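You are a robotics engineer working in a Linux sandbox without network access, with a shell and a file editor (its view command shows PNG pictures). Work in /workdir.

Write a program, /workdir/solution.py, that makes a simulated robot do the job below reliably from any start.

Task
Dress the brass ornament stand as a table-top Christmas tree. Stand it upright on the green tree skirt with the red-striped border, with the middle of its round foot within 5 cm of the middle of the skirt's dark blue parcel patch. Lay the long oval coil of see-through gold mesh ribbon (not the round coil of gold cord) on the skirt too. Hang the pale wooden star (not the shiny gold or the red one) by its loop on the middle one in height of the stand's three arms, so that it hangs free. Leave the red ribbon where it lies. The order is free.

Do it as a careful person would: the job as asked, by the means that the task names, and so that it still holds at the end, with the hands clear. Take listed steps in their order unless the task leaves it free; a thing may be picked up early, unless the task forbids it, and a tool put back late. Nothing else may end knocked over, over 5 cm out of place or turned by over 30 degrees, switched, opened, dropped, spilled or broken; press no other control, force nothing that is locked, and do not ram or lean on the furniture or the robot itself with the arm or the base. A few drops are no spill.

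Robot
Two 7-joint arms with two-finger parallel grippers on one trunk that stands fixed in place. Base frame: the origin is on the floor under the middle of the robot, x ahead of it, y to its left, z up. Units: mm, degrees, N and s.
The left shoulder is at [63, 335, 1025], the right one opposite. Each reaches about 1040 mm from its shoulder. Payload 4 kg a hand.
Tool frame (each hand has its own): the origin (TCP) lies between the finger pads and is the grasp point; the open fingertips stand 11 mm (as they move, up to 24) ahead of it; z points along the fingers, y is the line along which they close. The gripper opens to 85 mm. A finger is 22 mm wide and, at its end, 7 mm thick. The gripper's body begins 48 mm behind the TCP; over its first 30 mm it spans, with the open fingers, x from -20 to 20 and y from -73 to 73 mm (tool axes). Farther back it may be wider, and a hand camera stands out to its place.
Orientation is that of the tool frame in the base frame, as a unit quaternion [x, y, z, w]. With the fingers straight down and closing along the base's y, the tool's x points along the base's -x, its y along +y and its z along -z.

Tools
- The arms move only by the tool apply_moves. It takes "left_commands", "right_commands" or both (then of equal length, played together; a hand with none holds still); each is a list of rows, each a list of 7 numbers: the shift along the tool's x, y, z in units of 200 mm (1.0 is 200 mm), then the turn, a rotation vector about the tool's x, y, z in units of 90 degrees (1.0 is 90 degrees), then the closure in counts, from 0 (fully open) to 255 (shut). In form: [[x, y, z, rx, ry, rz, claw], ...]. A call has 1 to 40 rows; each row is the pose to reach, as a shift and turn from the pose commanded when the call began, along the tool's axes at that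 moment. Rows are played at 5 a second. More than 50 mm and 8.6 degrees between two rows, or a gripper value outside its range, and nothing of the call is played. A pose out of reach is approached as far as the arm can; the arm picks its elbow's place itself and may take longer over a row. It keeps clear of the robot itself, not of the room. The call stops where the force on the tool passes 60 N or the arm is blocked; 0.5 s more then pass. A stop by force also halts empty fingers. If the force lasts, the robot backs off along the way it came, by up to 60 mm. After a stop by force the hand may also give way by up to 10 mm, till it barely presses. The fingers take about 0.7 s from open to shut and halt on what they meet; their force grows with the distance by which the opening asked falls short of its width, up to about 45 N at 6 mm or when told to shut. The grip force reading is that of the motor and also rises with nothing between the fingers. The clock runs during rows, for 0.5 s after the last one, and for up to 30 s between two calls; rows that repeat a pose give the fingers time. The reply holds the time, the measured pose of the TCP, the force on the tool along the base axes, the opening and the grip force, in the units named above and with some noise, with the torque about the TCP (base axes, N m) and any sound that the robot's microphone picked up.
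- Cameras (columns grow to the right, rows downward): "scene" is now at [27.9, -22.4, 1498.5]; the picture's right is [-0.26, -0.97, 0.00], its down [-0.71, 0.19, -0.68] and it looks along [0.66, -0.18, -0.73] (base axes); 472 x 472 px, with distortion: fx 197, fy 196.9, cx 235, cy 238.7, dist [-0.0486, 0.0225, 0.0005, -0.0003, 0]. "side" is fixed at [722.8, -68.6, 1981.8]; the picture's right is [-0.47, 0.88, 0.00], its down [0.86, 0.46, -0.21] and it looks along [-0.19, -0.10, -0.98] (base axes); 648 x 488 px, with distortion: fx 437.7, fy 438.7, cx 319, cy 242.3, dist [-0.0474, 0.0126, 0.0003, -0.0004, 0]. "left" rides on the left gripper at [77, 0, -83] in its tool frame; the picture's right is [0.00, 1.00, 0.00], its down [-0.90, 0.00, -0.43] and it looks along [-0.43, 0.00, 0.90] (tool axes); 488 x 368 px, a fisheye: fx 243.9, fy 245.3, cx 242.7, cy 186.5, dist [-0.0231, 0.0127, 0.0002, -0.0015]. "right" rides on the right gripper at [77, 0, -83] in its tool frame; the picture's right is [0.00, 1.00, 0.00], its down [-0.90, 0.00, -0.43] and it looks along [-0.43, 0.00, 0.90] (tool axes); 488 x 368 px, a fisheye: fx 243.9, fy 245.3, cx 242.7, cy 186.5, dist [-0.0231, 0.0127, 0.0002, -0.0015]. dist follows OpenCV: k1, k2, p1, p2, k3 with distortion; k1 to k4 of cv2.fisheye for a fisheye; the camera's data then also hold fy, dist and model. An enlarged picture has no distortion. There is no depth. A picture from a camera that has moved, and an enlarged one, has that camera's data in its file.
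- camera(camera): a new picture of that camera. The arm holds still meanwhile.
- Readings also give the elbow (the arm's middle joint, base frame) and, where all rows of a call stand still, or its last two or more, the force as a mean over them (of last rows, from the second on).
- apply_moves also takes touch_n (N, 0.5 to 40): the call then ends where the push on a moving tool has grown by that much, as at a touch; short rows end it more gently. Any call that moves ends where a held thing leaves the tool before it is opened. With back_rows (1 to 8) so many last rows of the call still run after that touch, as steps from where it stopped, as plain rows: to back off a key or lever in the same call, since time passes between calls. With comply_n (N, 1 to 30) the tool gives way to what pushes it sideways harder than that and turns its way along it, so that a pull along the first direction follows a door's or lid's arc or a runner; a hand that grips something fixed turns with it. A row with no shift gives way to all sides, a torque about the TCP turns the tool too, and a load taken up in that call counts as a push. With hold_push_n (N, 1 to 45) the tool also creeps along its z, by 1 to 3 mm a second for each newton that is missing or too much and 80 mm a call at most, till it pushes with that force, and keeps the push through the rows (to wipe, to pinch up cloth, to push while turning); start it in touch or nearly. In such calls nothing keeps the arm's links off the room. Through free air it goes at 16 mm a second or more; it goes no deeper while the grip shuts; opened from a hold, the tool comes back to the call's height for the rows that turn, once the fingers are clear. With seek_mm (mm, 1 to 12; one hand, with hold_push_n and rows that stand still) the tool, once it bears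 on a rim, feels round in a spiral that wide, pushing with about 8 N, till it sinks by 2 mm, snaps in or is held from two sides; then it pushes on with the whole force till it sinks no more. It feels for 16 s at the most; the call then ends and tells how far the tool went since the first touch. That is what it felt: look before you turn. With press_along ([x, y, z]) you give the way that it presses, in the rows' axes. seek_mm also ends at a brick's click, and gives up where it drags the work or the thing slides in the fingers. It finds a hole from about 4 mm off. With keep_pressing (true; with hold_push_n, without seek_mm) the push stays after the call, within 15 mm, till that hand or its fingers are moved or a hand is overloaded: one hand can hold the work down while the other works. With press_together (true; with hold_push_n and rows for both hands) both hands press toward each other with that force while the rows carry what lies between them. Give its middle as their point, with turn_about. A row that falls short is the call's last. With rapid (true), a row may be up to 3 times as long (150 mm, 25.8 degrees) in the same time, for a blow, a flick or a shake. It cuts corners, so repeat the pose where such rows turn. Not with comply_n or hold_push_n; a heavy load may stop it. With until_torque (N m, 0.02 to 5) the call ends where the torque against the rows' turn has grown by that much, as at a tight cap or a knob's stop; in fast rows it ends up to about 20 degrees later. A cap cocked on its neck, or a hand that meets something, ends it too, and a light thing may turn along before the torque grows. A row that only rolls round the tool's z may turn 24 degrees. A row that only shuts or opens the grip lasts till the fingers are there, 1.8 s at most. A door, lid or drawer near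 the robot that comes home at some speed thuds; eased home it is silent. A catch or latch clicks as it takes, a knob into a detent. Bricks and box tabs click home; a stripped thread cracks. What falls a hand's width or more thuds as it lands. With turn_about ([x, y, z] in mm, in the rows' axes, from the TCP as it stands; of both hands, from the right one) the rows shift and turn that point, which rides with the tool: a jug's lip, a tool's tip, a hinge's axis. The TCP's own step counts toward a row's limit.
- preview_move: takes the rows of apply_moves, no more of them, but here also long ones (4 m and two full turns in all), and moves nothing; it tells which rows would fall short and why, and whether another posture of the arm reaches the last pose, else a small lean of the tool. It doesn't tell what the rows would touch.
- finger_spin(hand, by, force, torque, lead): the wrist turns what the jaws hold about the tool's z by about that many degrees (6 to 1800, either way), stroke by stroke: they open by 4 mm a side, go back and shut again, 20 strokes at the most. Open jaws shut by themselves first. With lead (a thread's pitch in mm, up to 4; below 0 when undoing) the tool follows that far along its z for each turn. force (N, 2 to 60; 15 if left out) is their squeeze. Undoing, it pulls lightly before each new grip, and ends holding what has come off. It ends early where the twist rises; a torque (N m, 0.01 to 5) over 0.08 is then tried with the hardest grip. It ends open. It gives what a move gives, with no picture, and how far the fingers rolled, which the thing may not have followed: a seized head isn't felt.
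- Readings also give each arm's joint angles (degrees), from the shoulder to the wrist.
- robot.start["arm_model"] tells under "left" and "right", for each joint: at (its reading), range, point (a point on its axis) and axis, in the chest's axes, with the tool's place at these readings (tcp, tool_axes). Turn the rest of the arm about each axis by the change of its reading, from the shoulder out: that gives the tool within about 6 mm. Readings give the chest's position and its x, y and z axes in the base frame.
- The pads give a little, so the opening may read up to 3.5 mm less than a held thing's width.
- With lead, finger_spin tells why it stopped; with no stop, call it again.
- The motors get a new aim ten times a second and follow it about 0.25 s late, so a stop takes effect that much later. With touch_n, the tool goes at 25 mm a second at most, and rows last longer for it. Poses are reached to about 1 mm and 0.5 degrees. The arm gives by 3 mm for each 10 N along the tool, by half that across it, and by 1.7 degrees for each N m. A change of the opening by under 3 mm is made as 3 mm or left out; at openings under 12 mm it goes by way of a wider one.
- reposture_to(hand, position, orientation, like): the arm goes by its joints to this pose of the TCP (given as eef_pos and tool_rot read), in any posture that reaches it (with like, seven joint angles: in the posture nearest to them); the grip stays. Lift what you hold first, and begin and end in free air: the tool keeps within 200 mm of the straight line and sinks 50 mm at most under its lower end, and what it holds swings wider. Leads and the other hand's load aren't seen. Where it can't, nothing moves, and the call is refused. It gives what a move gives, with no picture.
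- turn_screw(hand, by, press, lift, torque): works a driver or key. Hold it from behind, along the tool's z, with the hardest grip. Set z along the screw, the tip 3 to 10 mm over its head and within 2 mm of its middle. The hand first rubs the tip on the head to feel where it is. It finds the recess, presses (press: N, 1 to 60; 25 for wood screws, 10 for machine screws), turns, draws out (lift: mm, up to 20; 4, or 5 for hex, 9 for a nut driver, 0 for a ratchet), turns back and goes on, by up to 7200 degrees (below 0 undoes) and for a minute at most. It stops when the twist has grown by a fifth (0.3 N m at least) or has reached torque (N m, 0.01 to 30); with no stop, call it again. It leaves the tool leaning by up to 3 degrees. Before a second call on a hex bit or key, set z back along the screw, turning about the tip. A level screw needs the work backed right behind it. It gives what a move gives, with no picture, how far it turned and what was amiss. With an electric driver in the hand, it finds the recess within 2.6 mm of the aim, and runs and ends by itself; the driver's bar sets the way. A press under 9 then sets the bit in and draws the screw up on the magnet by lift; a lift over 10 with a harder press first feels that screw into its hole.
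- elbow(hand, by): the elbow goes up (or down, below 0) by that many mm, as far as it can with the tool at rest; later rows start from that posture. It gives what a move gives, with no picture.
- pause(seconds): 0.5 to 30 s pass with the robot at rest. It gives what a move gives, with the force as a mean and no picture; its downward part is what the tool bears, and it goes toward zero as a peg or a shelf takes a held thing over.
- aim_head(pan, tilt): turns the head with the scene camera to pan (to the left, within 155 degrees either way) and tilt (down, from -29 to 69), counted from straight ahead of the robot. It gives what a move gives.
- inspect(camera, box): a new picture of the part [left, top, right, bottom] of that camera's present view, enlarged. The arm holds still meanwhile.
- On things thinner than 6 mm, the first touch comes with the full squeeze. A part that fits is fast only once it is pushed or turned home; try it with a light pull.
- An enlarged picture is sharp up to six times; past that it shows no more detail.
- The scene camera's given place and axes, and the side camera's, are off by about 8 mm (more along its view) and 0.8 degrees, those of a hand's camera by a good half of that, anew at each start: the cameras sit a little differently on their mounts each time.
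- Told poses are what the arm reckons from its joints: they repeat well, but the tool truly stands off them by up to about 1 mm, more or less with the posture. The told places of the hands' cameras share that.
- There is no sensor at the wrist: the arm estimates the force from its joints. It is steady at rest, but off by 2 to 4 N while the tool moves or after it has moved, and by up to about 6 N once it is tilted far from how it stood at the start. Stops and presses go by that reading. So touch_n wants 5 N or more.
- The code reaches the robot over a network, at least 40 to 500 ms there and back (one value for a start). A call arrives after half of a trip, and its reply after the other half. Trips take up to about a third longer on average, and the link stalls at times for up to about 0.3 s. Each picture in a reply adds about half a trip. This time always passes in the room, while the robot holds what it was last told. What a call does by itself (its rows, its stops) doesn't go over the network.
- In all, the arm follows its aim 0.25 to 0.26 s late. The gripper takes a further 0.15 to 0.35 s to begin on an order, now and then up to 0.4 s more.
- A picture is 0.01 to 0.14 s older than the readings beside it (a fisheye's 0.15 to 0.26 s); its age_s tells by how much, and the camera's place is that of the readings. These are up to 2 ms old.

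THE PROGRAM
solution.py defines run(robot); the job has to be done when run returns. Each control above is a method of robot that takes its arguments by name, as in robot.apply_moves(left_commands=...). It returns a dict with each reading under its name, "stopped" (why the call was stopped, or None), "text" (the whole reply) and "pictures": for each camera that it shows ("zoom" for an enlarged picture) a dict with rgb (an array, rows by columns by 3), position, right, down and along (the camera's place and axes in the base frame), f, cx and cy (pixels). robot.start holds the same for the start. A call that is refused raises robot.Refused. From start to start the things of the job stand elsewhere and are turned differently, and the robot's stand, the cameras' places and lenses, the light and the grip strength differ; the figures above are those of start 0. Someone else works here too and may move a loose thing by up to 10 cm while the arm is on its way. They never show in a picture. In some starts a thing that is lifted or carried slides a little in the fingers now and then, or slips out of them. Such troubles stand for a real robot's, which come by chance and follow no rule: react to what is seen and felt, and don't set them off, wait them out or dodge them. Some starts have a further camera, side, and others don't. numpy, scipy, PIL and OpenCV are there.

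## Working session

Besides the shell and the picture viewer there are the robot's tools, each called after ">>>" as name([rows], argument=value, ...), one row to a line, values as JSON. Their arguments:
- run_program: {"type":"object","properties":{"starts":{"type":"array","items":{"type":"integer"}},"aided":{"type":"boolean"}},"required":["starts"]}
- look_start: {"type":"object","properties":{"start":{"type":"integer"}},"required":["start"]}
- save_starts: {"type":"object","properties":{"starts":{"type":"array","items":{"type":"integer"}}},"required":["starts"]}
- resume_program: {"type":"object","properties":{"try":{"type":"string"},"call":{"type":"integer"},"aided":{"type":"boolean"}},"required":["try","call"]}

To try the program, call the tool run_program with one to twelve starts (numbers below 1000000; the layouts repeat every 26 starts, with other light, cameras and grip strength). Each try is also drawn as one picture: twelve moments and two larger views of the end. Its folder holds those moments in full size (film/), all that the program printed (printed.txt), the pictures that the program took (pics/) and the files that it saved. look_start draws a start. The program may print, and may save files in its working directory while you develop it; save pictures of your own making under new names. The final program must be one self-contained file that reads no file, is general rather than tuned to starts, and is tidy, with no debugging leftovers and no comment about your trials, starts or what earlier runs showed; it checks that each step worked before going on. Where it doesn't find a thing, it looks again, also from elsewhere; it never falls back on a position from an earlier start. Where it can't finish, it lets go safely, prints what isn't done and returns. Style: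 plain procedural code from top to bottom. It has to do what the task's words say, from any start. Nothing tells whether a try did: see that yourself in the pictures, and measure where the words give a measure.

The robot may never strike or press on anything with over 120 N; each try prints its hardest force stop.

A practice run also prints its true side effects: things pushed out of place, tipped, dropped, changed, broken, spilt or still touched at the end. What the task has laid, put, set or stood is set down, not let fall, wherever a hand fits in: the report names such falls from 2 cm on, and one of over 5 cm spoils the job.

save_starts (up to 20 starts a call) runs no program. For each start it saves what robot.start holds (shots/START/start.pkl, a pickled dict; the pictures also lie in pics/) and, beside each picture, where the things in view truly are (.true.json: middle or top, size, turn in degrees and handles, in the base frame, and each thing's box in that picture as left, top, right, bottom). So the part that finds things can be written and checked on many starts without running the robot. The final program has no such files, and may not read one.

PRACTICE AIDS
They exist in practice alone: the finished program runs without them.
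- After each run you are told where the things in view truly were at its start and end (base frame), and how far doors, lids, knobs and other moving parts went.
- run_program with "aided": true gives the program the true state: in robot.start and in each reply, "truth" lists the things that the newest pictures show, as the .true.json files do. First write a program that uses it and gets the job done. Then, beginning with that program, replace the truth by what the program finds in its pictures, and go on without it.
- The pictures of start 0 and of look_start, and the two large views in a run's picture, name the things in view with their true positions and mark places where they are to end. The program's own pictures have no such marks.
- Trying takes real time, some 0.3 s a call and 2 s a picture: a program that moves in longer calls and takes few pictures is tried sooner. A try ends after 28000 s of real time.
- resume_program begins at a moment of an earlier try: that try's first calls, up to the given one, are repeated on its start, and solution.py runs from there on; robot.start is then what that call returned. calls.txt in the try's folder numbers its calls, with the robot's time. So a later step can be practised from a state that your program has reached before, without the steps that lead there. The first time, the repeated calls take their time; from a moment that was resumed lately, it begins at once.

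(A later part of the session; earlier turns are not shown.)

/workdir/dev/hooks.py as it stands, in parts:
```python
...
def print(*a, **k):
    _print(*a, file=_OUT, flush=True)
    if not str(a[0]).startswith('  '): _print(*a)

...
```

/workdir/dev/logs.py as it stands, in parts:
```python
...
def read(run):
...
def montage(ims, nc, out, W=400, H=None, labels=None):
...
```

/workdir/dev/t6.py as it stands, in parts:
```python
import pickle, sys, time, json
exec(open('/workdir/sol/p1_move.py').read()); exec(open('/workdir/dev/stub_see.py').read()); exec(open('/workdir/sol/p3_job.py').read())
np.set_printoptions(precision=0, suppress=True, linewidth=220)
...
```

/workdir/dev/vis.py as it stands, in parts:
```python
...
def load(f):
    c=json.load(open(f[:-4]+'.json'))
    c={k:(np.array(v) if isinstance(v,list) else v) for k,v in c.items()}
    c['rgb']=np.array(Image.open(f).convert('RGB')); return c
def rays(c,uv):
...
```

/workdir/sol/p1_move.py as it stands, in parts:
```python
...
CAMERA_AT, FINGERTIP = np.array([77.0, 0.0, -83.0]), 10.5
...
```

View /workdir/view/a.png

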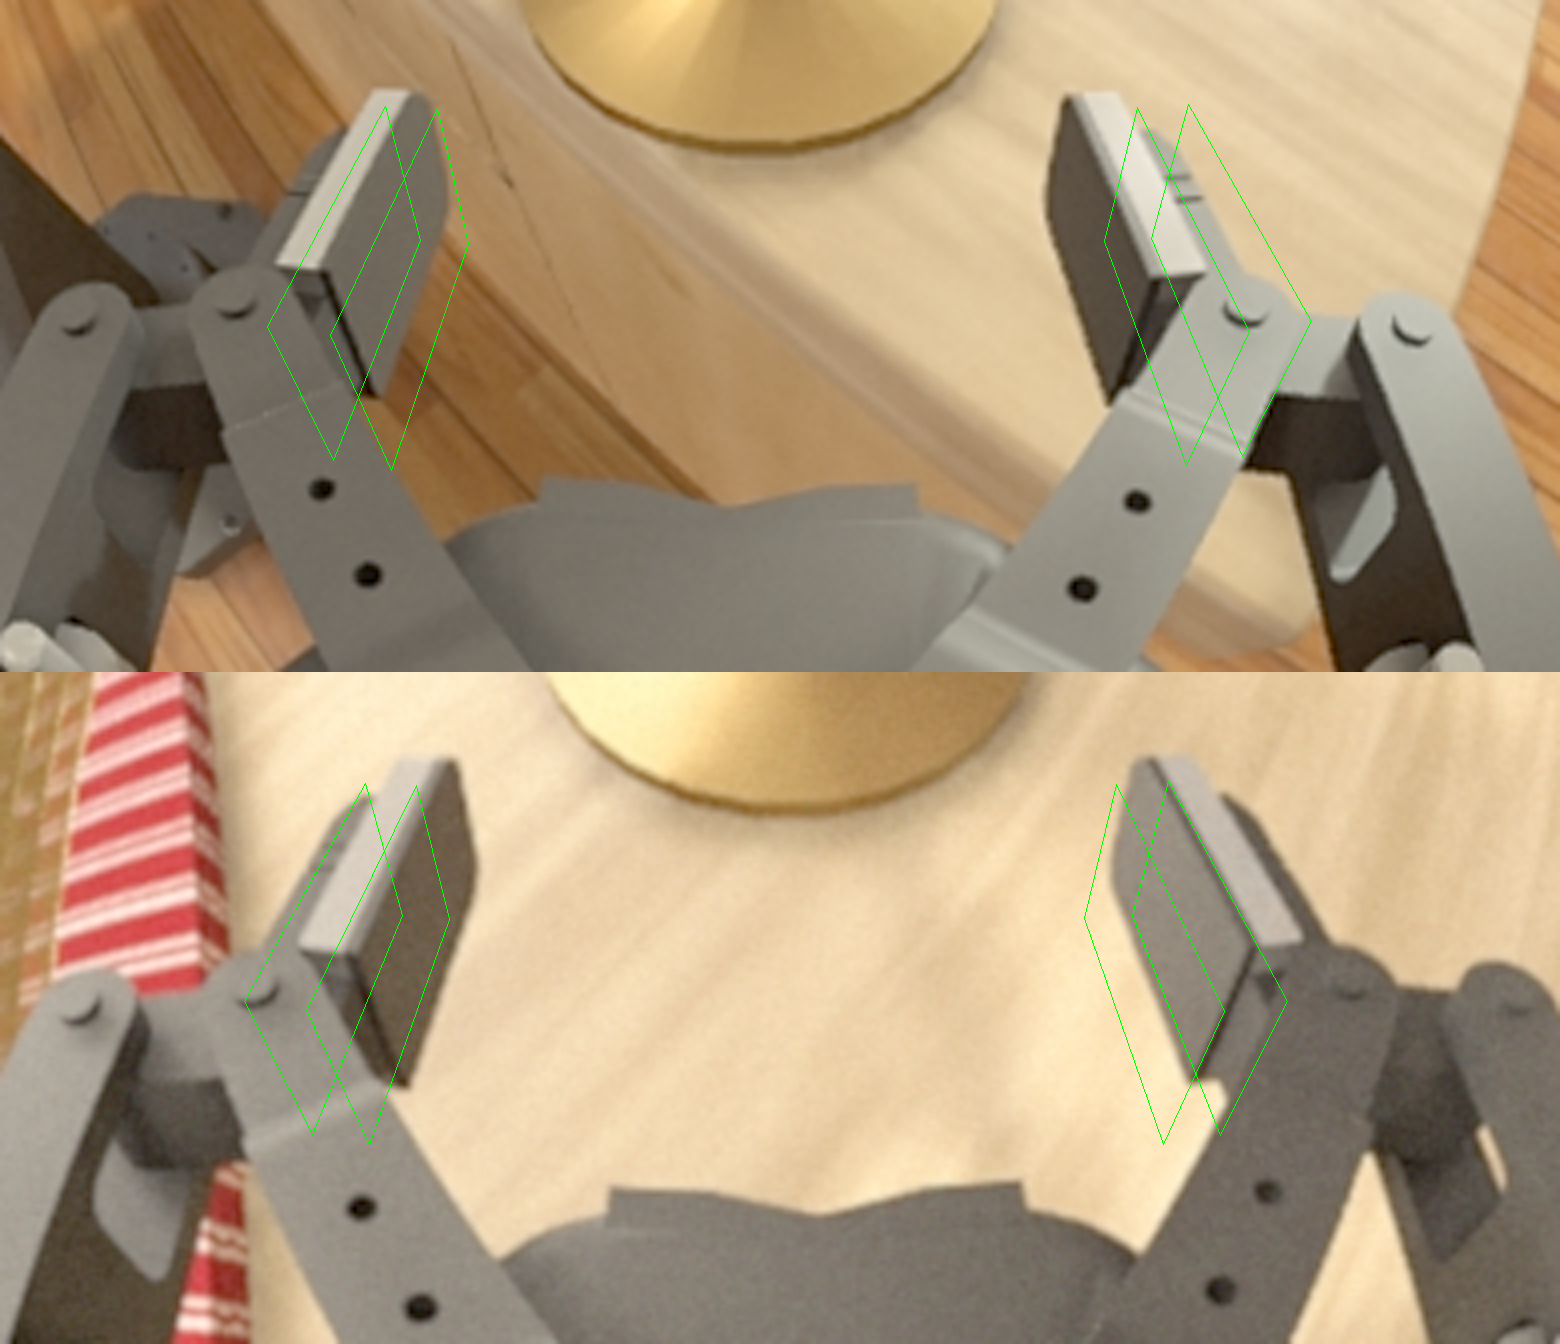

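```bash
cd /workdir; cat > dev/f1.py <<'EOF'
import sys; sys.path.insert(0,'dev')
from logs import *
from base import project
from vis import rays, load
import glob, pickle
np.set_printoptions(precision=2, suppress=True, linewidth=200)
# mean finger picture, holes
rows=[]
for s in range(26):
    st=pickle.load(open(f'shots/{s}/start.pkl','rb'))
    for h in ('left','right'):
        p=st['pictures'][h]
        tcp=np.array(st[h+'_eef_pos']); R=Rotation.from_quat(st[h+'_tool_rot']).as_matrix()
        g=np.log(p['rgb'].astype(np.float32).mean(2)+8)
        d=cv2.GaussianBlur(g,(0,0),5)-cv2.GaussianBlur(g,(0,0),2)
        pts=np.array([[136,328],[149,351],[350,328],[337,351]])
        best=None
        out=[]
        for pair in (pts[:2],pts[2:]):
            sc=[(min(d[min(367,pair[0,1]+j),pair[0,0]+i], cv2.dilate(d,np.ones((3,3)))[min(367,pair[1,1]+j),pair[1,0]+i] if False else d[max(0,pair[1,1]+j-2):pair[1,1]+j+3,pair[1,0]+i-2:pair[1,0]+i+3].max(initial=0)),i,j) for i in range(-28,29) for j in range(-22,18)]
            _,i,j=max(sc)
            for q in pair+[i,j]:
                w=d[q[1]-3:q[1]+4,q[0]-3:q[0]+4]; k=np.unravel_index(w.argmax(),w.shape); y,x=q[1]-3+k[0],q[0]-3+k[1]
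                if y>=367: out.append([x,y]); continue
                out.append([x+0.5*(d[y,x-1]-d[y,x+1])/(d[y,x-1]-2*d[y,x]+d[y,x+1]), y+0.5*(d[y-1,x]-d[y+1,x])/(d[y-1,x]-2*d[y,x]+d[y+1,x])])
        out=np.array(out)
        cam=R.T@(np.array(p['position'])-tcp)
        p={k:(np.array(v) if isinstance(v,list) else v) for k,v in p.items()}
        r=rays(p,out)@R
        hit=cam+r*((19.5-cam[0])/r[:,0])[:,None]
        rows.append(np.r_[cam,out.ravel(),hit[:,1:].ravel()])
        print(s,h,cam,out.ravel(),p['f'],p['cx'],p['cy'],st[h+'_opening'])
rows=np.array(rows); print(rows.mean(0)); print(np.median(rows,0)); print(rows.std(0))
print(np.corrcoef(rows[:,1],rows[:,3]+rows[:,7])[0,1])
EOF
python3 dev/f1.py
```

```text
0 left [ 76.6   -0.35 -82.8 ] [113.88 337.72 124.   367.   345.84 339.64 330.85 367.  ] 243.9 242.7 186.5 85.1
0 right [ 75.9   -1.55 -83.1 ] [143.04 339.6  159.   367.   356.19 328.17 344.91 351.01] 243.9 242.7 186.5 85.1
1 left [ 76.7   -0.45 -83.3 ] [148.82 319.44 163.72 341.38 356.38 340.13 344.13 362.56] 243.9 242.7 186.5 85.1
1 right [ 76.2  -1.1 -83. ] [122.37 339.46 134.3  362.53 328.72 324.73 316.09 343.02] 243.9 242.7 186.5 85.1
2 left [ 76.57  -0.65 -83.15] [137.72 325.49 148.19 341.4  360.22 333.88 351.05 350.79] 243.9 242.7 186.5 85.2
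2 right [ 76.9   -2.05 -83.4 ] [149.68 336.69 164.61 361.17 368.46 330.92 357.01 354.55] 243.9 242.7 186.5 85.2
3 left [ 76.2  -0.3 -83.2] [154.15 319.8  166.25 337.78 347.87 334.64 335.46 356.06] 243.9 242.7 186.5 85.3
3 right [ 75.6  -1.1 -82.9] [165.44 339.49 180.   367.   358.62 318.04 350.7  345.04] 243.9 242.7 186.5 85.3
4 left [ 76.5  -0.6 -83.1] [149.14 333.78 160.04 350.7  345.93 329.84 334.74 348.42] 243.9 242.7 186.5 85.2
4 right [ 77.2   -1.55 -83.2 ] [123.86 344.4  133.05 357.62 359.7  344.66 350.21 360.75] 243.9 242.7 186.5 85.2
5 left [ 76.7  -0.4 -83.1] [138.68 335.96 155.43 367.61 366.69 325.77 354.64 352.8 ] 243.9 242.7 186.5 85.2
5 right [ 77.5  -1.5 -82.8] [141.11 327.93 155.15 352.21 364.04 325.34 351.54 349.27] 243.9 242.7 186.5 85.2
6 left [ 76.4    0.45 -83.  ] [142.76 323.49 157.02 346.08 364.78 341.75 352.   367.  ] 243.9 242.7 186.5 85.2
6 right [ 75.7   1.2 -83. ] [136.72 322.75 148.08 345.49 343.69 324.05 331.09 346.44] 243.9 242.7 186.5 85.2
7 left [ 76.7   0.3 -83.3] [131.33 339.05 145.82 367.24 354.29 341.38 340.   367.  ] 243.9 242.7 186.5 85.3
7 right [ 76.2   1.1 -83. ] [136.27 332.57 147.27 351.45 352.1  327.05 340.01 347.95] 243.9 242.7 186.5 85.3
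8 left [ 76.34   0.28 -82.95] [126.2  324.75 135.77 343.53 347.28 329.51 336.78 344.79] 243.9 242.7 186.5 85.0
8 right [ 75.4   0.  -83.1] [118.5  339.87 129.12 366.91 329.85 328.75 317.99 346.82] 243.9 242.7 186.5 85.0
9 left [ 76.4    0.28 -83.  ] [125.91 347.11 137.   367.   354.32 337.83 339.92 366.95] 243.9 242.7 186.5 85.3
9 right [ 75.5    0.45 -82.9 ] [128.97 334.24 138.72 353.22 342.32 337.3  324.74 366.88] 243.9 242.7 186.5 85.3
10 left [ 77.03  -0.59 -83.06] [133.82 330.71 143.09 346.65 348.23 329.41 337.86 346.69] 243.9 242.7 186.5 85.2
10 right [ 78.04  -1.48 -83.26] [165.38 319.57 177.98 334.91 369.8  305.88 358.71 329.15] 243.9 242.7 186.5 85.2
11 left [ 76.53   0.43 -83.25] [116.19 328.87 125.94 351.91 361.62 331.8  352.17 352.74] 243.9 242.7 186.5 85.1
11 right [ 75.3   1.3 -83. ] [135.9  347.07 148.   367.   336.22 340.18 320.   367.  ] 243.9 242.7 186.5 85.1
12 left [ 76.8   0.5 -83.1] [114.63 336.94 127.92 365.07 361.13 339.17 346.77 367.02] 243.9 242.7 186.5 85.2
12 right [ 76.4   1.7 -83.1] [130.07 332.04 140.56 351.36 340.18 332.3  329.11 350.01] 243.9 242.7 186.5 85.2
13 left [ 76.4    0.08 -82.7 ] [133.1  343.15 144.   367.   351.6  339.72 339.   367.  ] 243.9 242.7 186.5 85.3
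13 right [ 75.3    0.05 -82.7 ] [129.76 333.62 144.14 360.48 370.12 331.75 357.26 358.  ] 243.9 242.7 186.5 85.3
14 left [ 76.07  -0.39 -83.15] [132.84 325.89 142.37 341.25 351.44 327.06 342.19 341.95] 243.9 242.7 186.5 85.2
14 right [ 75.96  -1.35 -83.15] [132.82 336.27 142.71 353.92 345.   330.16 334.76 349.34] 243.9 242.7 186.5 85.2
15 left [ 77.23  -0.37 -83.15] [119.62 346.98 129.28 362.09 368.05 346.34 358.47 363.03] 243.9 242.7 186.5 85.0
15 right [ 78.1  -1.1 -83.1] [152.26 331.67 167.75 354.92 366.72 324.4  355.37 347.53] 243.9 242.7 186.5 85.0
16 left [ 77.7  -0.6 -83.1] [123.93 348.61 134.   367.   338.29 346.36 326.   367.  ] 243.9 242.7 186.5 85.2
16 right [ 78.9  -0.9 -82.8] [140.23 329.26 153.81 352.92 357.39 326.05 345.21 349.57] 243.9 242.7 186.5 85.2
17 left [ 76.8    0.29 -83.  ] [148.03 344.03 163.   367.   366.38 317.36 354.17 343.33] 243.9 242.7 186.5 85.2
17 right [ 77.2   1.8 -83. ] [125.43 337.15 134.7  353.37 361.09 337.86 351.74 352.53] 243.9 242.7 186.5 85.2
18 left [ 77.3   -0.82 -82.8 ] [140.45 336.72 157.   367.   358.47 348.98 349.   367.  ] 243.9 242.7 186.5 85.2
18 right [ 78.5   -1.36 -83.  ] [136.61 338.6  149.7  362.54 352.85 338.81 338.57 361.88] 243.9 242.7 186.5 85.2
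19 left [ 77.7   0.1 -83. ] [129.92 348.42 140.   367.   342.87 346.85 331.   367.  ] 243.9 242.7 186.5 85.1
19 right [ 78.53   0.5  -83.06] [141.71 333.89 153.08 349.64 371.9  325.96 364.34 342.37] 243.9 242.7 186.5 85.1
20 left [ 76.5    0.45 -83.2 ] [122.82 341.88 136.   367.   351.47 343.35 338.   367.  ] 243.9 242.7 186.5 85.3
20 right [ 75.2    0.53 -82.7 ] [137.3  339.08 151.14 365.69 359.94 336.86 346.86 361.36] 243.9 242.7 186.5 85.3
21 left [ 76.83  -0.89 -82.86] [129.99 317.23 143.14 339.95 347.91 318.02 334.21 341.02] 243.9 242.7 186.5 85.3
21 right [ 77.2  -1.8 -82.8] [159.09 310.38 169.17 341.25 361.28 315.63 351.55 342.81] 243.9 242.7 186.5 85.3
22 left [ 77.     0.35 -82.9 ] [133.15 339.16 146.27 362.64 346.56 340.72 332.63 364.03] 243.9 242.7 186.5 85.2
22 right [ 77.8   1.1 -82.6] [135.84 313.29 148.91 335.72 348.29 315.11 335.39 337.22] 243.9 242.7 186.5 85.2
23 left [ 76.17  -0.1  -83.15] [133.2  329.8  141.95 346.36 335.15 342.16 319.   367.  ] 243.9 242.7 186.5 85.1
23 right [ 75.5   -1.37 -83.1 ] [124.71 348.5  134.   367.   354.08 335.88 339.13 364.12] 243.9 242.7 186.5 85.1
24 left [ 76.23  -0.71 -83.25] [142.1  322.88 153.37 339.7  357.74 327.39 348.09 346.13] 243.9 242.7 186.5 85.1
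24 right [ 76.   -1.6 -83.2] [124.09 335.1  134.34 352.93 334.1  342.01 318.   367.  ] 243.9 242.7 186.5 85.1
25 left [ 77.1   -0.75 -83.  ] [140.07 321.85 150.7  340.17 361.12 341.28 348.   367.  ] 243.9 242.7 186.5 85.2
25 right [ 78.13  -1.5  -83.2 ] [138.12 319.52 148.44 336.86 373.26 342.81 360.   367.  ] 243.9 242.7 186.5 85.2
[ 76.7   -0.31 -83.03 135.34 333.3  147.29 354.86 353.8  332.9  341.66 355.33 -28.82 -53.03 -23.86 -58.92  29.41 -53.14  24.22 -59.26]
[ 76.58  -0.38 -83.06 134.83 334.67 146.77 353.64 354.3  333.09 341.1  353.68 -29.17 -53.71 -23.86 -59.44  29.05 -53.91  24.38 -59.5 ]
[ 0.88  0.93  0.17 11.75  9.52 12.86 10.81 11.02  9.42 12.07 10.25  2.88  3.56  3.02  3.52  3.56  3.1   3.46  3.01]
-0.3210498072132558
```

```bash
cd /workdir; python3 - <<'EOF'
import sys; sys.path.insert(0,'dev')
from logs import *
np.set_printoptions(precision=2, suppress=True, linewidth=200)
for r in ['runs/012_start29','runs/012_start32']:
    L=read(r)
    for e in L:
        p=e['pic']; tcp,R,o=p['hand']
        if e['zoom']: continue
        c=R.T@(p['position']-tcp)
        A=R.T@np.stack([p['right'],p['down'],p['along']],1)
        A0=np.array([[0,1,0],[-0.9031,0,-0.4294],[-0.4294,0,0.9031]]).T
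        print(e['n'],e['cam'][0],c,R@(c-[77,0,-83]),Rotation.from_matrix(A@A0.T).as_rotvec(degrees=True),np.round(tcp))
t=L[-1]['truth']
for k in ['wooden star ornament','brass ornament stand','middle arm of the stand','gold wired mesh ribbon']: print(t[k])
t=L[1]['truth']
for k in t:
    if 'star' in k: print(t[k])
EOF
```

```text
8 r [ 77.39   1.61 -82.96] [ 0.36 -1.61  0.16] [-0.07 -0.08  0.11] [ 387. -414. 1240.]
12 l [ 77.3    0.19 -82.79] [ 0.36 -0.19 -0.04] [-0.18 -0.01  0.11] [ 393.  364. 1240.]
15 l [ 77.03   0.5  -82.91] [ 0.08 -0.5  -0.06] [-0.01 -0.06  0.07] [ 393.  164. 1240.]
18 r [ 77.5   1.4 -82.7] [ 0.58 -1.4   0.04] [-0.18 -0.05  0.07] [ 387. -214. 1239.]
22 l [ 77.07   0.42 -83.23] [ 0.09 -0.41  0.24] [-0.03 -0.07  0.05] [ 536.  338. 1045.]
26 l [ 76.93   0.24 -82.81] [ 0.04 -0.24 -0.2 ] [-0.06 -0.05  0.04] [708. 425. 888.]
30 l [ 76.95   0.14 -83.  ] [-0.04 -0.14 -0.03] [-0.09  0.1   0.06] [707. 425. 938.]
32 l [ 77.31   0.35 -82.82] [ 0.1  -0.49  0.01] [0.02 0.03 0.03] [701. -97. 942.]
39 l [ 77.12   0.78 -82.82] [ 0.16 -0.79 -0.09] [-0.05  0.    0.12] [ 540.  -48. 1056.]
45 r [ 77.29   1.52 -82.76] [ 0.32 -1.53  0.01] [-0.07 -0.02  0.06] [ 379. -343. 1248.]
51 r [ 76.89   0.89 -81.93] [-0.1  -1.3  -0.51] [-0.07  0.06  0.11] [ 503. -234.  872.]
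53 r [ 77.35   0.68 -81.92] [ 0.17 -1.31 -0.08] [-0.06  0.01 -0.02] [ 552. -296.  857.]
57 r [ 77.22   0.32 -81.9 ] [ 0.43 -1.06 -0.21] [-0.16 -0.    0.02] [ 595. -349.  870.]
59 r [ 76.46   0.88 -83.94] [ 0.21 -1.37 -0.15] [-0.12 -0.15  0.05] [644. 151. 944.]
61 r [ 76.36   1.23 -84.3 ] [ 0.33 -1.87 -0.12] [-0.04 -0.07 -0.01] [643. 152. 875.]
67 r [ 76.21   1.44 -83.76] [ 0.07 -1.8  -0.11] [-0.03  0.01  0.05] [ 436.  -20. 1216.]
70 r [ 75.86   1.18 -83.  ] [ 0.27 -1.62 -0.01] [-0.07 -0.12  0.14] [371. -91. 929.]
77 r [ 77.73   0.51 -83.18] [-0.51 -0.74  0.18] [ 0.11 -0.02  0.03] [380. -62. 890.]
80 r [ 78.05  -0.3  -83.13] [ 0.3  -1.05  0.13] [0.06 0.02 0.1 ] [379. -62. 815.]
90 r [ 76.84   1.05 -83.95] [ 0.81 -1.17 -0.08] [-0.   -0.14 -0.05] [604. -15. 957.]
93 r [ 76.93   0.83 -84.18] [ 0.55 -1.33  0.04] [-0.05 -0.1  -0.06] [608.   1. 956.]
96 r [ 76.88   0.43 -84.86] [-0.01 -1.91  0.05] [-0.14 -0.1  -0.01] [612.  14. 956.]
98 r [ 76.91   0.65 -84.36] [ 0.33 -1.48  0.02] [-0.1  -0.13 -0.01] [623.  63. 958.]
100 r [ 76.91   0.68 -83.98] [ 0.45 -1.11 -0.02] [-0.05 -0.17 -0.07] [623.  63. 940.]
103 r [ 76.84   0.49 -84.18] [ 0.21 -1.26 -0.06] [-0.09 -0.06 -0.02] [597. -44. 940.]
105 r [ 76.64   0.61 -84.23] [ 0.31 -1.36 -0.26] [-0.07 -0.05 -0.03] [597. -44. 940.]
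107 r [ 76.64   0.61 -84.23] [ 0.31 -1.36 -0.26] [-0.07 -0.05 -0.03] [597. -44. 940.]
110 r [ 76.48   0.65 -84.15] [ 0.18 -1.4   0.12] [-0.15 -0.11 -0.03] [ 535. -141. 1166.]
6 r [ 77.45  -2.31 -82.68] [ 0.55  2.31 -0.  ] [-0.02 -0.01  0.04] [ 386. -414. 1240.]
10 l [ 77.13  -0.71 -82.94] [0.15 0.71 0.01] [-0.04 -0.08  0.12] [ 394.  364. 1240.]
13 l [ 76.97  -0.5  -82.82] [ 0.08  0.5  -0.16] [-0.03 -0.04  0.16] [ 394.  164. 1240.]
16 r [ 77.47  -2.2  -82.84] [0.48 2.2  0.14] [-0.04 -0.06  0.09] [ 386. -214. 1240.]
20 l [ 77.2   -0.65 -83.28] [-0.32  0.56  0.34] [-0.02 -0.02  0.08] [ 651.  308. 1044.]
24 l [ 76.78  -0.86 -83.14] [-0.27  0.85  0.01] [ 0.06  0.03 -0.  ] [808. 425. 888.]
28 l [ 76.93  -0.67 -82.99] [-0.06  0.67 -0.04] [ 0.04 -0.01  0.11] [808. 425. 938.]
30 l [ 76.38  -0.61 -82.95] [-0.01  0.8  -0.35] [-0.01 -0.03  0.1 ] [759. -82. 941.]
36 l [ 76.26  -0.82 -82.9 ] [ 0.15  1.   -0.45] [-0.07 -0.11  0.09] [ 636.   54. 1055.]
41 r [ 77.3   -2.37 -82.49] [ 0.96  2.24 -0.19] [-0.04 -0.11  0.08] [ 323. -380. 1249.]
47 r [ 75.94  -1.02 -84.88] [ 0.63  2.29 -0.27] [-0.16 -0.11  0.03] [ 510. -273.  871.]
49 r [ 76.16  -0.85 -84.76] [ 0.5   2.06 -0.14] [-0.02 -0.14  0.11] [ 523. -350.  858.]
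53 r [ 76.2   -0.93 -84.35] [ 0.65  1.69 -0.24] [-0.02 -0.11  0.07] [ 537. -418.  870.]
55 r [ 77.3   -2.38 -82.29] [0.96 2.31 0.02] [-0.08 -0.07  0.03] [742. 151. 943.]
57 r [ 77.02  -1.95 -82.66] [ 0.49  1.91 -0.13] [-0.02 -0.05  0.06] [745. 151. 875.]
64 r [ 77.65  -1.53 -82.39] [ 0.31  1.75 -0.05] [0.05 0.02 0.12] [ 543.   77. 1259.]
67 r [ 77.37  -2.02 -83.05] [0.34 2.02 0.05] [ 0.08 -0.04  0.06] [466. -81. 929.]
72 r [ 75.14  -0.76 -83.09] [0.76 1.86 0.08] [-0.   -0.17  0.04] [480. -62. 890.]
75 r [ 74.87  -0.66 -83.01] [0.66 2.13 0.02] [-0.02 -0.14  0.08] [480. -62. 816.]
85 r [ 77.14  -0.03 -80.6 ] [ 0.83  2.26 -0.07] [-0.14 -0.06  0.01] [686.  -8. 957.]
88 r [ 77.08  -0.37 -80.84] [ 0.44  2.14 -0.11] [-0.15  0.06 -0.03] [692.   7. 957.]
91 r [ 77.3   -0.24 -80.68] [0.61 2.26 0.12] [-0.12 -0.07 -0.04] [698.  20. 957.]
93 r [ 77.15  -0.04 -81.35] [0.55 1.57 0.  ] [-0.1   0.02  0.1 ] [715.  66. 956.]
95 r [ 77.29   0.05 -81.12] [0.73 1.76 0.13] [-0.1  -0.06 -0.04] [716.  67. 939.]
98 r [ 76.84  -0.03 -81.04] [ 0.67  1.82 -0.34] [-0.01 -0.03 -0.03] [675. -36. 940.]
100 r [ 76.65  -0.07 -80.93] [ 0.67  1.92 -0.54] [-0.   -0.04 -0.02] [675. -36. 940.]
102 r [ 76.65  -0.07 -80.93] [ 0.67  1.92 -0.54] [-0.   -0.04 -0.02] [675. -36. 940.]
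105 r [ 77.85  -0.26 -81.02] [ 0.66  2.05 -0.25] [-0.16 -0.05  0.04] [ 616. -132. 1166.]
{'name': 'wooden star ornament', 'centre': [723.0, 87.0, 978.0], 'size': [80.0, 8.0, 114.0], 'yaw': -21.0, 'tilt': 0, 'foot_top_z': [921.0, 1036.0]}
{'name': 'brass ornament stand', 'centre': [760.0, 139.0, 962.0], 'size': [185.0, 201.0, 385.0], 'yaw': 134.0, 'tilt': 0, 'foot_top_z': [770.0, 1155.0]}
{'name': 'middle arm of the stand', 'top': [723.0, 86.0, 1032.0], 'size': [6.0, 60.0], 'yaw': -21.0}
{'name': 'gold wired mesh ribbon', 'centre': [730.0, -40.0, 806.0], 'corners': [[842.0, -198.0, 778.0], [891.0, -129.0, 837.0], [603.0, 107.0, 836.0], [554.0, 54.0, 779.0]], 'top_z': 843.0, 'own_corners': [[639.0, 62.0, 772.0], [636.0, 59.0, 835.0], [783.0, -12.0, 833.0], [779.0, -18.0, 771.0]], 'lies_open': 0.16}
{'name': 'wooden star ornament', 'centre': [480.0, -103.0, 764.0], 'size': [80.0, 8.0, 114.0], 'yaw': 180.0, 'tilt': 90, 'foot_top_z': [760.0, 768.0]}
```

```bash
cd /workdir; cat > dev/core.py <<'EOF'
import sys; sys.path.insert(0,'/workdir/dev')
exec(open('/workdir/sol/p1_move.py').read())
from logs import *
import glob, pickle, time
np.set_printoptions(precision=2, suppress=True, linewidth=200)

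def camera_axes(picture):
    return np.stack([picture["right"], picture["down"], picture["along"]], 1)

def project(picture, points):
    x, y, z = np.moveaxis((points - picture["position"]) @ camera_axes(picture), -1, 0)
    r = np.hypot(x, y) + 1e-9
    if picture.get("model") == "fisheye":
        angle = np.arctan2(r, z)
        scale = angle * np.polyval(np.r_[picture["dist"][::-1], 1], angle * angle) / r
    else:
        scale = 1 / np.maximum(z, 1e-3)
    return np.stack([picture["cx"] + picture["f"] * scale * x, picture["cy"] + picture.get("fy", picture["f"]) * scale * y], -1)

def edge_map(rgb):
    lab = cv2.GaussianBlur(cv2.cvtColor(rgb.astype(np.float32) / 255, cv2.COLOR_RGB2Lab), (0, 0), 0.7)
    gx, gy = cv2.Sobel(lab, -1, 1, 0) / 8, cv2.Sobel(lab, -1, 0, 1) / 8
    v = np.stack([(gx * gx - gy * gy).sum(2), 2 * (gx * gy).sum(2)], -1)
    strength = np.sqrt(np.hypot(v[..., 0], v[..., 1])) + 1e-6
    return v / (strength * (cv2.GaussianBlur(strength, (0, 0), 3) + np.median(strength)))[..., None]
EOF
cat > dev/f2.py <<'EOF'
exec(open('/workdir/dev/core.py').read())
out={}
for r in sorted(glob.glob('runs/01[123]_*')):
    L=read(r)
    for h in ('left','right'):
        P=[e['pic'] for e in L if e['cam']==h and not e['zoom'] and e['pic']['hand'][2]>84.5]
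        E=np.mean([edge_map(p['rgb']) for p in P],0)
        out[r,h]=(E,np.mean([p['rgb'] for p in P],0),np.mean([edge_map(p['rgb']) for p in P[:2]],0))
pickle.dump(out,open('/tmp/fing.pkl','wb'))
k=list(out)[:4]
ims=[]
for a in k:
    ims+= [out[a][1][200:,50:440], np.linalg.norm(out[a][0],axis=2)[200:,50:440]*120]
montage(ims,2,'a',780,336)
EOF
python3 dev/f2.py
```

```text
(no output)
```

View /workdir/view/a.png

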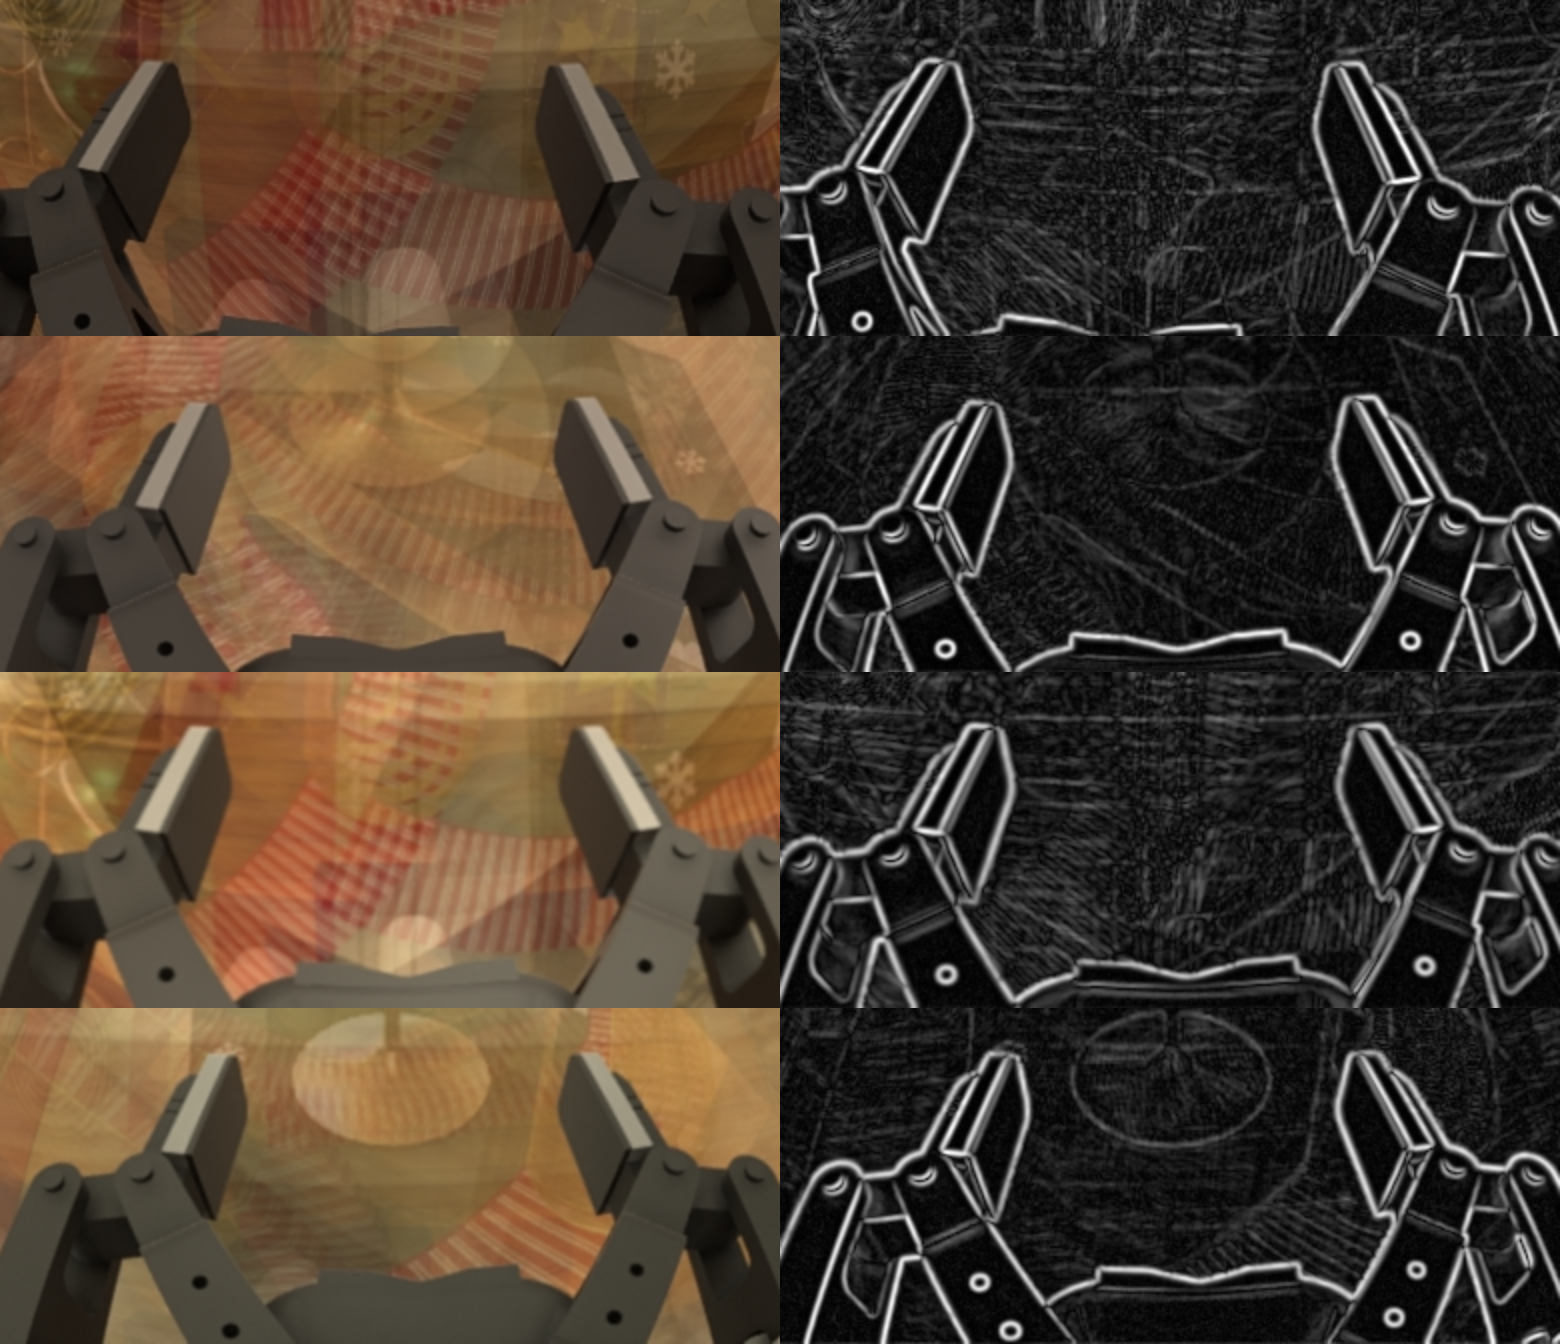

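```bash
cd /workdir; cat >> dev/core.py <<'EOF'

def strokes(corners, spacing):
    corners = np.asarray(corners, float)
    out = []
    for a, b in zip(corners, corners[1:]):
        t = np.linspace(0, 1, int(max(1, round(np.linalg.norm(b - a) / spacing))) + 1)[:, None]
        p = a + t * (b - a)
        out.append(np.stack([p[:-1], p[1:]], 1))
    return np.concatenate(out)

def lookup(picture, E, ends):
    uv = project(picture, ends).astype(np.float32)
    mid, d = uv.mean(-2), uv[..., 1, :] - uv[..., 0, :]
    v = cv2.remap(E, mid[..., 0], mid[..., 1], cv2.INTER_LINEAR)
    dx, dy = d[..., 0], d[..., 1]
    return (v[..., 0] * (dy * dy - dx * dx) - v[..., 1] * 2 * dx * dy) / (dx * dx + dy * dy + 1)
EOF
cat > dev/f3.py <<'EOF'
exec(open('/workdir/dev/core.py').read())
from scipy.optimize import minimize
D=pickle.load(open('/tmp/fing.pkl','rb'))
keys=[k for k in D if not k[0].startswith('runs/013') or '48' in k[0]]
A0=np.array([[0,1,0],[-0.9031,0,-0.4294],[-0.4294,0,0.9031]]).T
cam=dict(position=np.zeros(3),right=A0[:,0],down=A0[:,1],along=A0[:,2],f=243.9,fy=245.3,cx=242.7,cy=186.5,dist=np.array([-0.0231,0.0127,0.0002,-0.0015]),model='fisheye')
def model(m):
    z0,z1,yo,yi,yf,xt,xb,zt=m
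    segs=[([xt,yo,z0],[xt,yo,z1-2],12),([xt,yi,z0],[xt,yi,z1-2],12),([xt,yo,z0],[xt,yi,z0],3),([xt,yo,z1],[xt,yi,z1],3),
          ([xb,yf,z0],[xb,yf,z1-4],10),([xb+4,yf,zt],[xt-4,yf,zt],5),([xb,yf,z0],[xt-2,yf,z0],6)]
    S=np.concatenate([strokes([a,b],np.linalg.norm(np.subtract(a,b))/n) for a,b,n in segs])
    return np.concatenate([S,S*[1,-1,1]])
def score(E,S,poses):
    R=Rotation.from_rotvec(poses[:,3:],degrees=True).as_matrix()
    P=(S.reshape(-1,3)[None]-CAMERA_AT-poses[:,None,:3])@R
    return lookup(cam,E,P.reshape(len(poses),-1,2,3)).mean(1)-0.002*(poses[:,3:]**2).sum(1)/0.3**2
def fitcam(E,S,x=None,rot=True):
    if x is None:
        g=np.stack(np.meshgrid(*[np.arange(-12,12.1,1.5)]*3),-1).reshape(-1,3); g=np.c_[g,0*g]
        x=g[score(cv2.GaussianBlur(E,(0,0),2),S,g).argmax()]
    G=np.stack(np.meshgrid(*[[-1.,0,1]]*6),-1).reshape(-1,6)*[1,1,1,0.5,0.5,0.5]
    if not rot: G=G[(G[:,3:]==0).all(1)]
    for st in (1,1,.5,.5,.25,.25,.12,.12,.06):
        g=x+st*G; s=score(E,S,g); x=g[s.argmax()]
    return x,s.max()
m=np.array([-19,12,49.5,43.5,42.5,11,-11,12.])
X={k:None for k in keys}
for it in range(6):
    S=model(m); sc=[]
    for k in keys: X[k],s=fitcam(D[k][0],S,X[k] if it>1 else None); sc.append(s)
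    XX=np.array([X[k] for k in keys])
    print(it,m,np.mean(sc),np.min(sc),XX.mean(0),XX.std(0))
    def f(v,b):
        S=model(v); return -np.mean([score(b[k],S,X[k][None])[0] for k in keys])
    b={k:cv2.GaussianBlur(D[k][0],(0,0),1.5) if it<2 else D[k][0] for k in keys}
    for rep in range(2):
      for i in (0,1,2,3,6,7):
        c=[m+d*np.eye(8)[i] for d in (np.arange(-3,3.1,0.5) if it<3 else np.arange(-.5,.51,0.1))]
        m=min(c,key=lambda v:f(v,b))
pickle.dump((m,X),open('/tmp/fing_fit.pkl','wb'))
ims=[]
for k in keys[:4]:
    im=cv2.resize((255*(D[k][1][200:330,80:400]/255)**0.6).astype(np.uint8),None,fx=4,fy=4,interpolation=cv2.INTER_CUBIC)
    x=X[k]; P=(S.reshape(-1,3)-CAMERA_AT-x[:3])@Rotation.from_rotvec(x[3:],degrees=True).as_matrix()
    for uv in (project(cam,P)-[80,200]+0.5)*4-0.5: cv2.circle(im,tuple(np.round(uv).astype(int)),1,(0,255,0),-1)
    ims.append(im)
montage(ims[:3],1,'a',1280,520)
for k in keys: print(k,X[k],fitcam(D[k][2],S,rot=False))
EOF
time python3 dev/f3.py
```

```text
0 [-19.   12.   49.5  43.5  42.5  11.  -11.   12. ] 1.052835870743795 0.9259794495476616 [-0.42  0.04  6.92 -0.   -0.2   0.01] [3.2  3.47 4.97 0.23 0.3  0.27]
1 [-19.   15.   49.   44.   42.5  11.  -10.5  17.5] 1.4177096685486215 0.8102789162402683 [-0.45 -0.07  8.13 -0.02 -0.23 -0.02] [3.26 3.25 4.79 0.27 0.29 0.26]
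2 [-19.   15.   49.   44.   42.5  11.  -10.5  18. ] 1.463395101156671 1.1694989334275987 [-0.46 -0.09  8.53 -0.04 -0.23 -0.02] [3.31 3.21 5.39 0.23 0.35 0.22]
3 [-19.   15.   49.   44.   42.5  11.  -10.5  18. ] 1.4682853371881972 1.2643218448215061 [-0.41 -0.11  8.59 -0.04 -0.28 -0.02] [3.27 3.19 5.52 0.22 0.23 0.22]
4 [-19.   15.2  49.1  44.   42.5  11.  -10.6  18.1] 1.474593879861894 1.2671385043462118 [-0.39 -0.13  8.56 -0.05 -0.25 -0.03] [3.23 3.17 5.61 0.22 0.17 0.21]
5 [-19.   15.3  49.1  44.   42.5  11.  -10.5  18.1] 1.4765895015561972 1.2709663146336874 [-0.38 -0.11  8.57 -0.05 -0.25 -0.02] [3.21 3.16 5.63 0.22 0.15 0.22]
('runs/011_start0', 'left') [-5.08  5.92 16.17 -0.1  -0.11 -0.1 ] (array([-5.13,  6.19, 15.8 ,  0.  ,  0.  ,  0.  ]), np.float64(1.4735476970672607))
('runs/011_start0', 'right') [ 0.44 -1.52  9.44 -0.32 -0.19  0.43] (array([ 0.12, -1.81,  9.07,  0.  ,  0.  ,  0.  ]), np.float64(1.4064946174621582))
('runs/011_start2', 'left') [-2.31 -2.96  9.32 -0.04 -0.23 -0.2 ] (array([-2.69, -2.63,  9.13,  0.  ,  0.  ,  0.  ]), np.float64(1.298164963722229))
('runs/011_start2', 'right') [ 0.3  -5.34  2.61 -0.2  -0.46 -0.1 ] (array([-0.44, -4.94,  2.31,  0.  ,  0.  ,  0.  ]), np.float64(1.383211374282837))
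('runs/011_start4', 'left') [ 4.93 -0.61  5.11  0.2  -0.37  0.16] (array([ 4.44, -1.13,  4.56,  0.  ,  0.  ,  0.  ]), np.float64(1.3298428058624268))
('runs/011_start4', 'right') [-2.52  0.21 19.84  0.07 -0.33 -0.18] (array([-2.93,  0.44, 15.8 ,  0.  ,  0.  ,  0.  ]), np.float64(0.960685670375824))
('runs/011_start5', 'left') [ 1.47 -2.7  12.16  0.46 -0.29 -0.16] (array([ 1.13, -3.  , 11.63,  0.  ,  0.  ,  0.  ]), np.float64(1.2848303318023682))
('runs/011_start5', 'right') [-1.88 -3.27  1.5   0.11 -0.28 -0.13] (array([-2.31, -3.19,  1.25,  0.  ,  0.  ,  0.  ]), np.float64(1.3522707223892212))
('runs/012_start27', 'left') [-3.01 -0.9   6.37 -0.13 -0.55  0.14] (array([-3.63, -0.94,  5.81,  0.  ,  0.  ,  0.  ]), np.float64(1.317562460899353))
('runs/012_start27', 'right') [ 3.24  3.9  -3.07 -0.08 -0.18  0.1 ] (array([ 2.94,  3.81, -3.19,  0.  ,  0.  ,  0.  ]), np.float64(1.4078785181045532))
('runs/012_start29', 'left') [ 3.94 -2.22  6.82  0.14 -0.41 -0.21] (array([ 3.5 , -2.  ,  6.31,  0.  ,  0.  ,  0.  ]), np.float64(1.3213860988616943))
('runs/012_start29', 'right') [-2.18 -3.26  3.51  0.05 -0.26 -0.12] (array([-2.44, -3.13,  3.19,  0.  ,  0.  ,  0.  ]), np.float64(1.3403648138046265))
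('runs/012_start32', 'left') [ 1.54  5.26  7.67  0.04 -0.39  0.26] (array([1.12, 4.81, 7.01, 0.  , 0.  , 0.  ]), np.float64(1.3311063051223755))
('runs/012_start32', 'right') [-4.83 -0.8  21.95  0.16 -0.14 -0.21] (array([-5.13, -0.62, 15.38,  0.  ,  0.  ,  0.  ]), np.float64(0.751116931438446))
('runs/012_start33', 'left') [-0.94 -2.2   9.69 -0.13 -0.1  -0.16] (array([-1.06, -1.75,  9.56,  0.  ,  0.  ,  0.  ]), np.float64(1.3270421028137207))
('runs/012_start33', 'right') [-3.75 -4.46  4.32  0.21 -0.29 -0.1 ] (array([-4.  , -4.62,  3.94,  0.  ,  0.  ,  0.  ]), np.float64(1.3275717496871948))
('runs/012_start34', 'left') [ 8.69  3.56  7.   -0.37 -0.47  0.09] (array([8.12, 3.87, 6.2 , 0.  , 0.  , 0.  ]), np.float64(1.3022911548614502))
('runs/012_start34', 'right') [-2.5  -1.84 11.81 -0.02 -0.1   0.11] (array([-2.63, -2.  , 11.63,  0.  ,  0.  ,  0.  ]), np.float64(1.436930537223816))
('runs/012_start35', 'left') [-3.74 -4.86 12.07  0.31 -0.32 -0.15] (array([-4.06, -5.  , 11.75,  0.  ,  0.  ,  0.  ]), np.float64(1.423553466796875))
('runs/012_start35', 'right') [ 2.94  1.41 -0.18  0.14 -0.41 -0.33] (array([ 2.31,  1.75, -0.62,  0.  ,  0.  ,  0.  ]), np.float64(1.372176170349121))
('runs/012_start36', 'left') [-3.99  0.19  9.63 -0.03  0.05  0.1 ] (array([-3.94,  0.06,  9.69,  0.  ,  0.  ,  0.  ]), np.float64(1.4613243341445923))
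('runs/012_start36', 'right') [ 1.47  3.03  7.41  0.23 -0.23  0.17] (array([1.19, 2.44, 7.06, 0.  , 0.  , 0.  ]), np.float64(1.4129605293273926))
('runs/012_start37', 'left') [ 3.06 -2.44  5.44 -0.22 -0.41  0.03] (array([ 2.5 , -2.19,  4.94,  0.  ,  0.  ,  0.  ]), np.float64(1.4503142833709717))
('runs/012_start37', 'right') [ 3.83 -2.07 -0.86  0.28 -0.29 -0.5 ] (array([ 3.5 , -1.62, -1.62,  0.  ,  0.  ,  0.  ]), np.float64(1.211982250213623))
('runs/012_start39', 'left') [-0.12  4.56  8.26 -0.44 -0.29  0.03] (array([-0.56,  5.12,  7.87,  0.  ,  0.  ,  0.  ]), np.float64(1.3334730863571167))
('runs/012_start39', 'right') [ 1.94 -1.36  8.13 -0.05 -0.16 -0.09] (array([ 1.69, -1.13,  7.87,  0.  ,  0.  ,  0.  ]), np.float64(1.3907406330108643))
('runs/012_start42', 'left') [-2.12  3.52  7.95 -0.4   0.02  0.1 ] (array([-2.06,  3.88,  8.06,  0.  ,  0.  ,  0.  ]), np.float64(1.1859902143478394))
('runs/012_start42', 'right') [-2.37  0.77  8.44 -0.21 -0.32  0.47] (array([-2.75,  0.31,  8.  ,  0.  ,  0.  ,  0.  ]), np.float64(1.3630293607711792))
('runs/012_start43', 'left') [-2.37  4.52  7.55 -0.05 -0.22 -0.15] (array([-2.75,  4.81,  7.38,  0.  ,  0.  ,  0.  ]), np.float64(1.3190561532974243))
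('runs/012_start43', 'right') [-1.99  4.61 12.99 -0.2  -0.07 -0.13] (array([-2.13,  5.06, 13.  ,  0.  ,  0.  ,  0.  ]), np.float64(1.4627302885055542))
('runs/012_start47', 'left') [-0.25  1.88 14.13 -0.21 -0.38  0.22] (array([-0.69,  1.75, 13.63,  0.  ,  0.  ,  0.  ]), np.float64(1.4419907331466675))
('runs/012_start47', 'right') [ 0.51 -1.16 12.82 -0.34 -0.07  0.29] (array([ 0.37, -1.31, 12.69,  0.  ,  0.  ,  0.  ]), np.float64(1.393522024154663))
('runs/013_start48', 'left') [ 0.87 -4.24  5.37 -0.34 -0.44 -0.06] (array([ 0.25, -3.69,  4.81,  0.  ,  0.  ,  0.  ]), np.float64(1.323481798171997))
('runs/013_start48', 'right') [-6.03  0.99 20.02 -0.1  -0.01 -0.41] (array([-6.06,  1.81, 15.8 ,  0.  ,  0.  ,  0.  ]), np.float64(0.9330385327339172))
real	0m39.431s
user	0m37.415s
sys	0m1.843s
```

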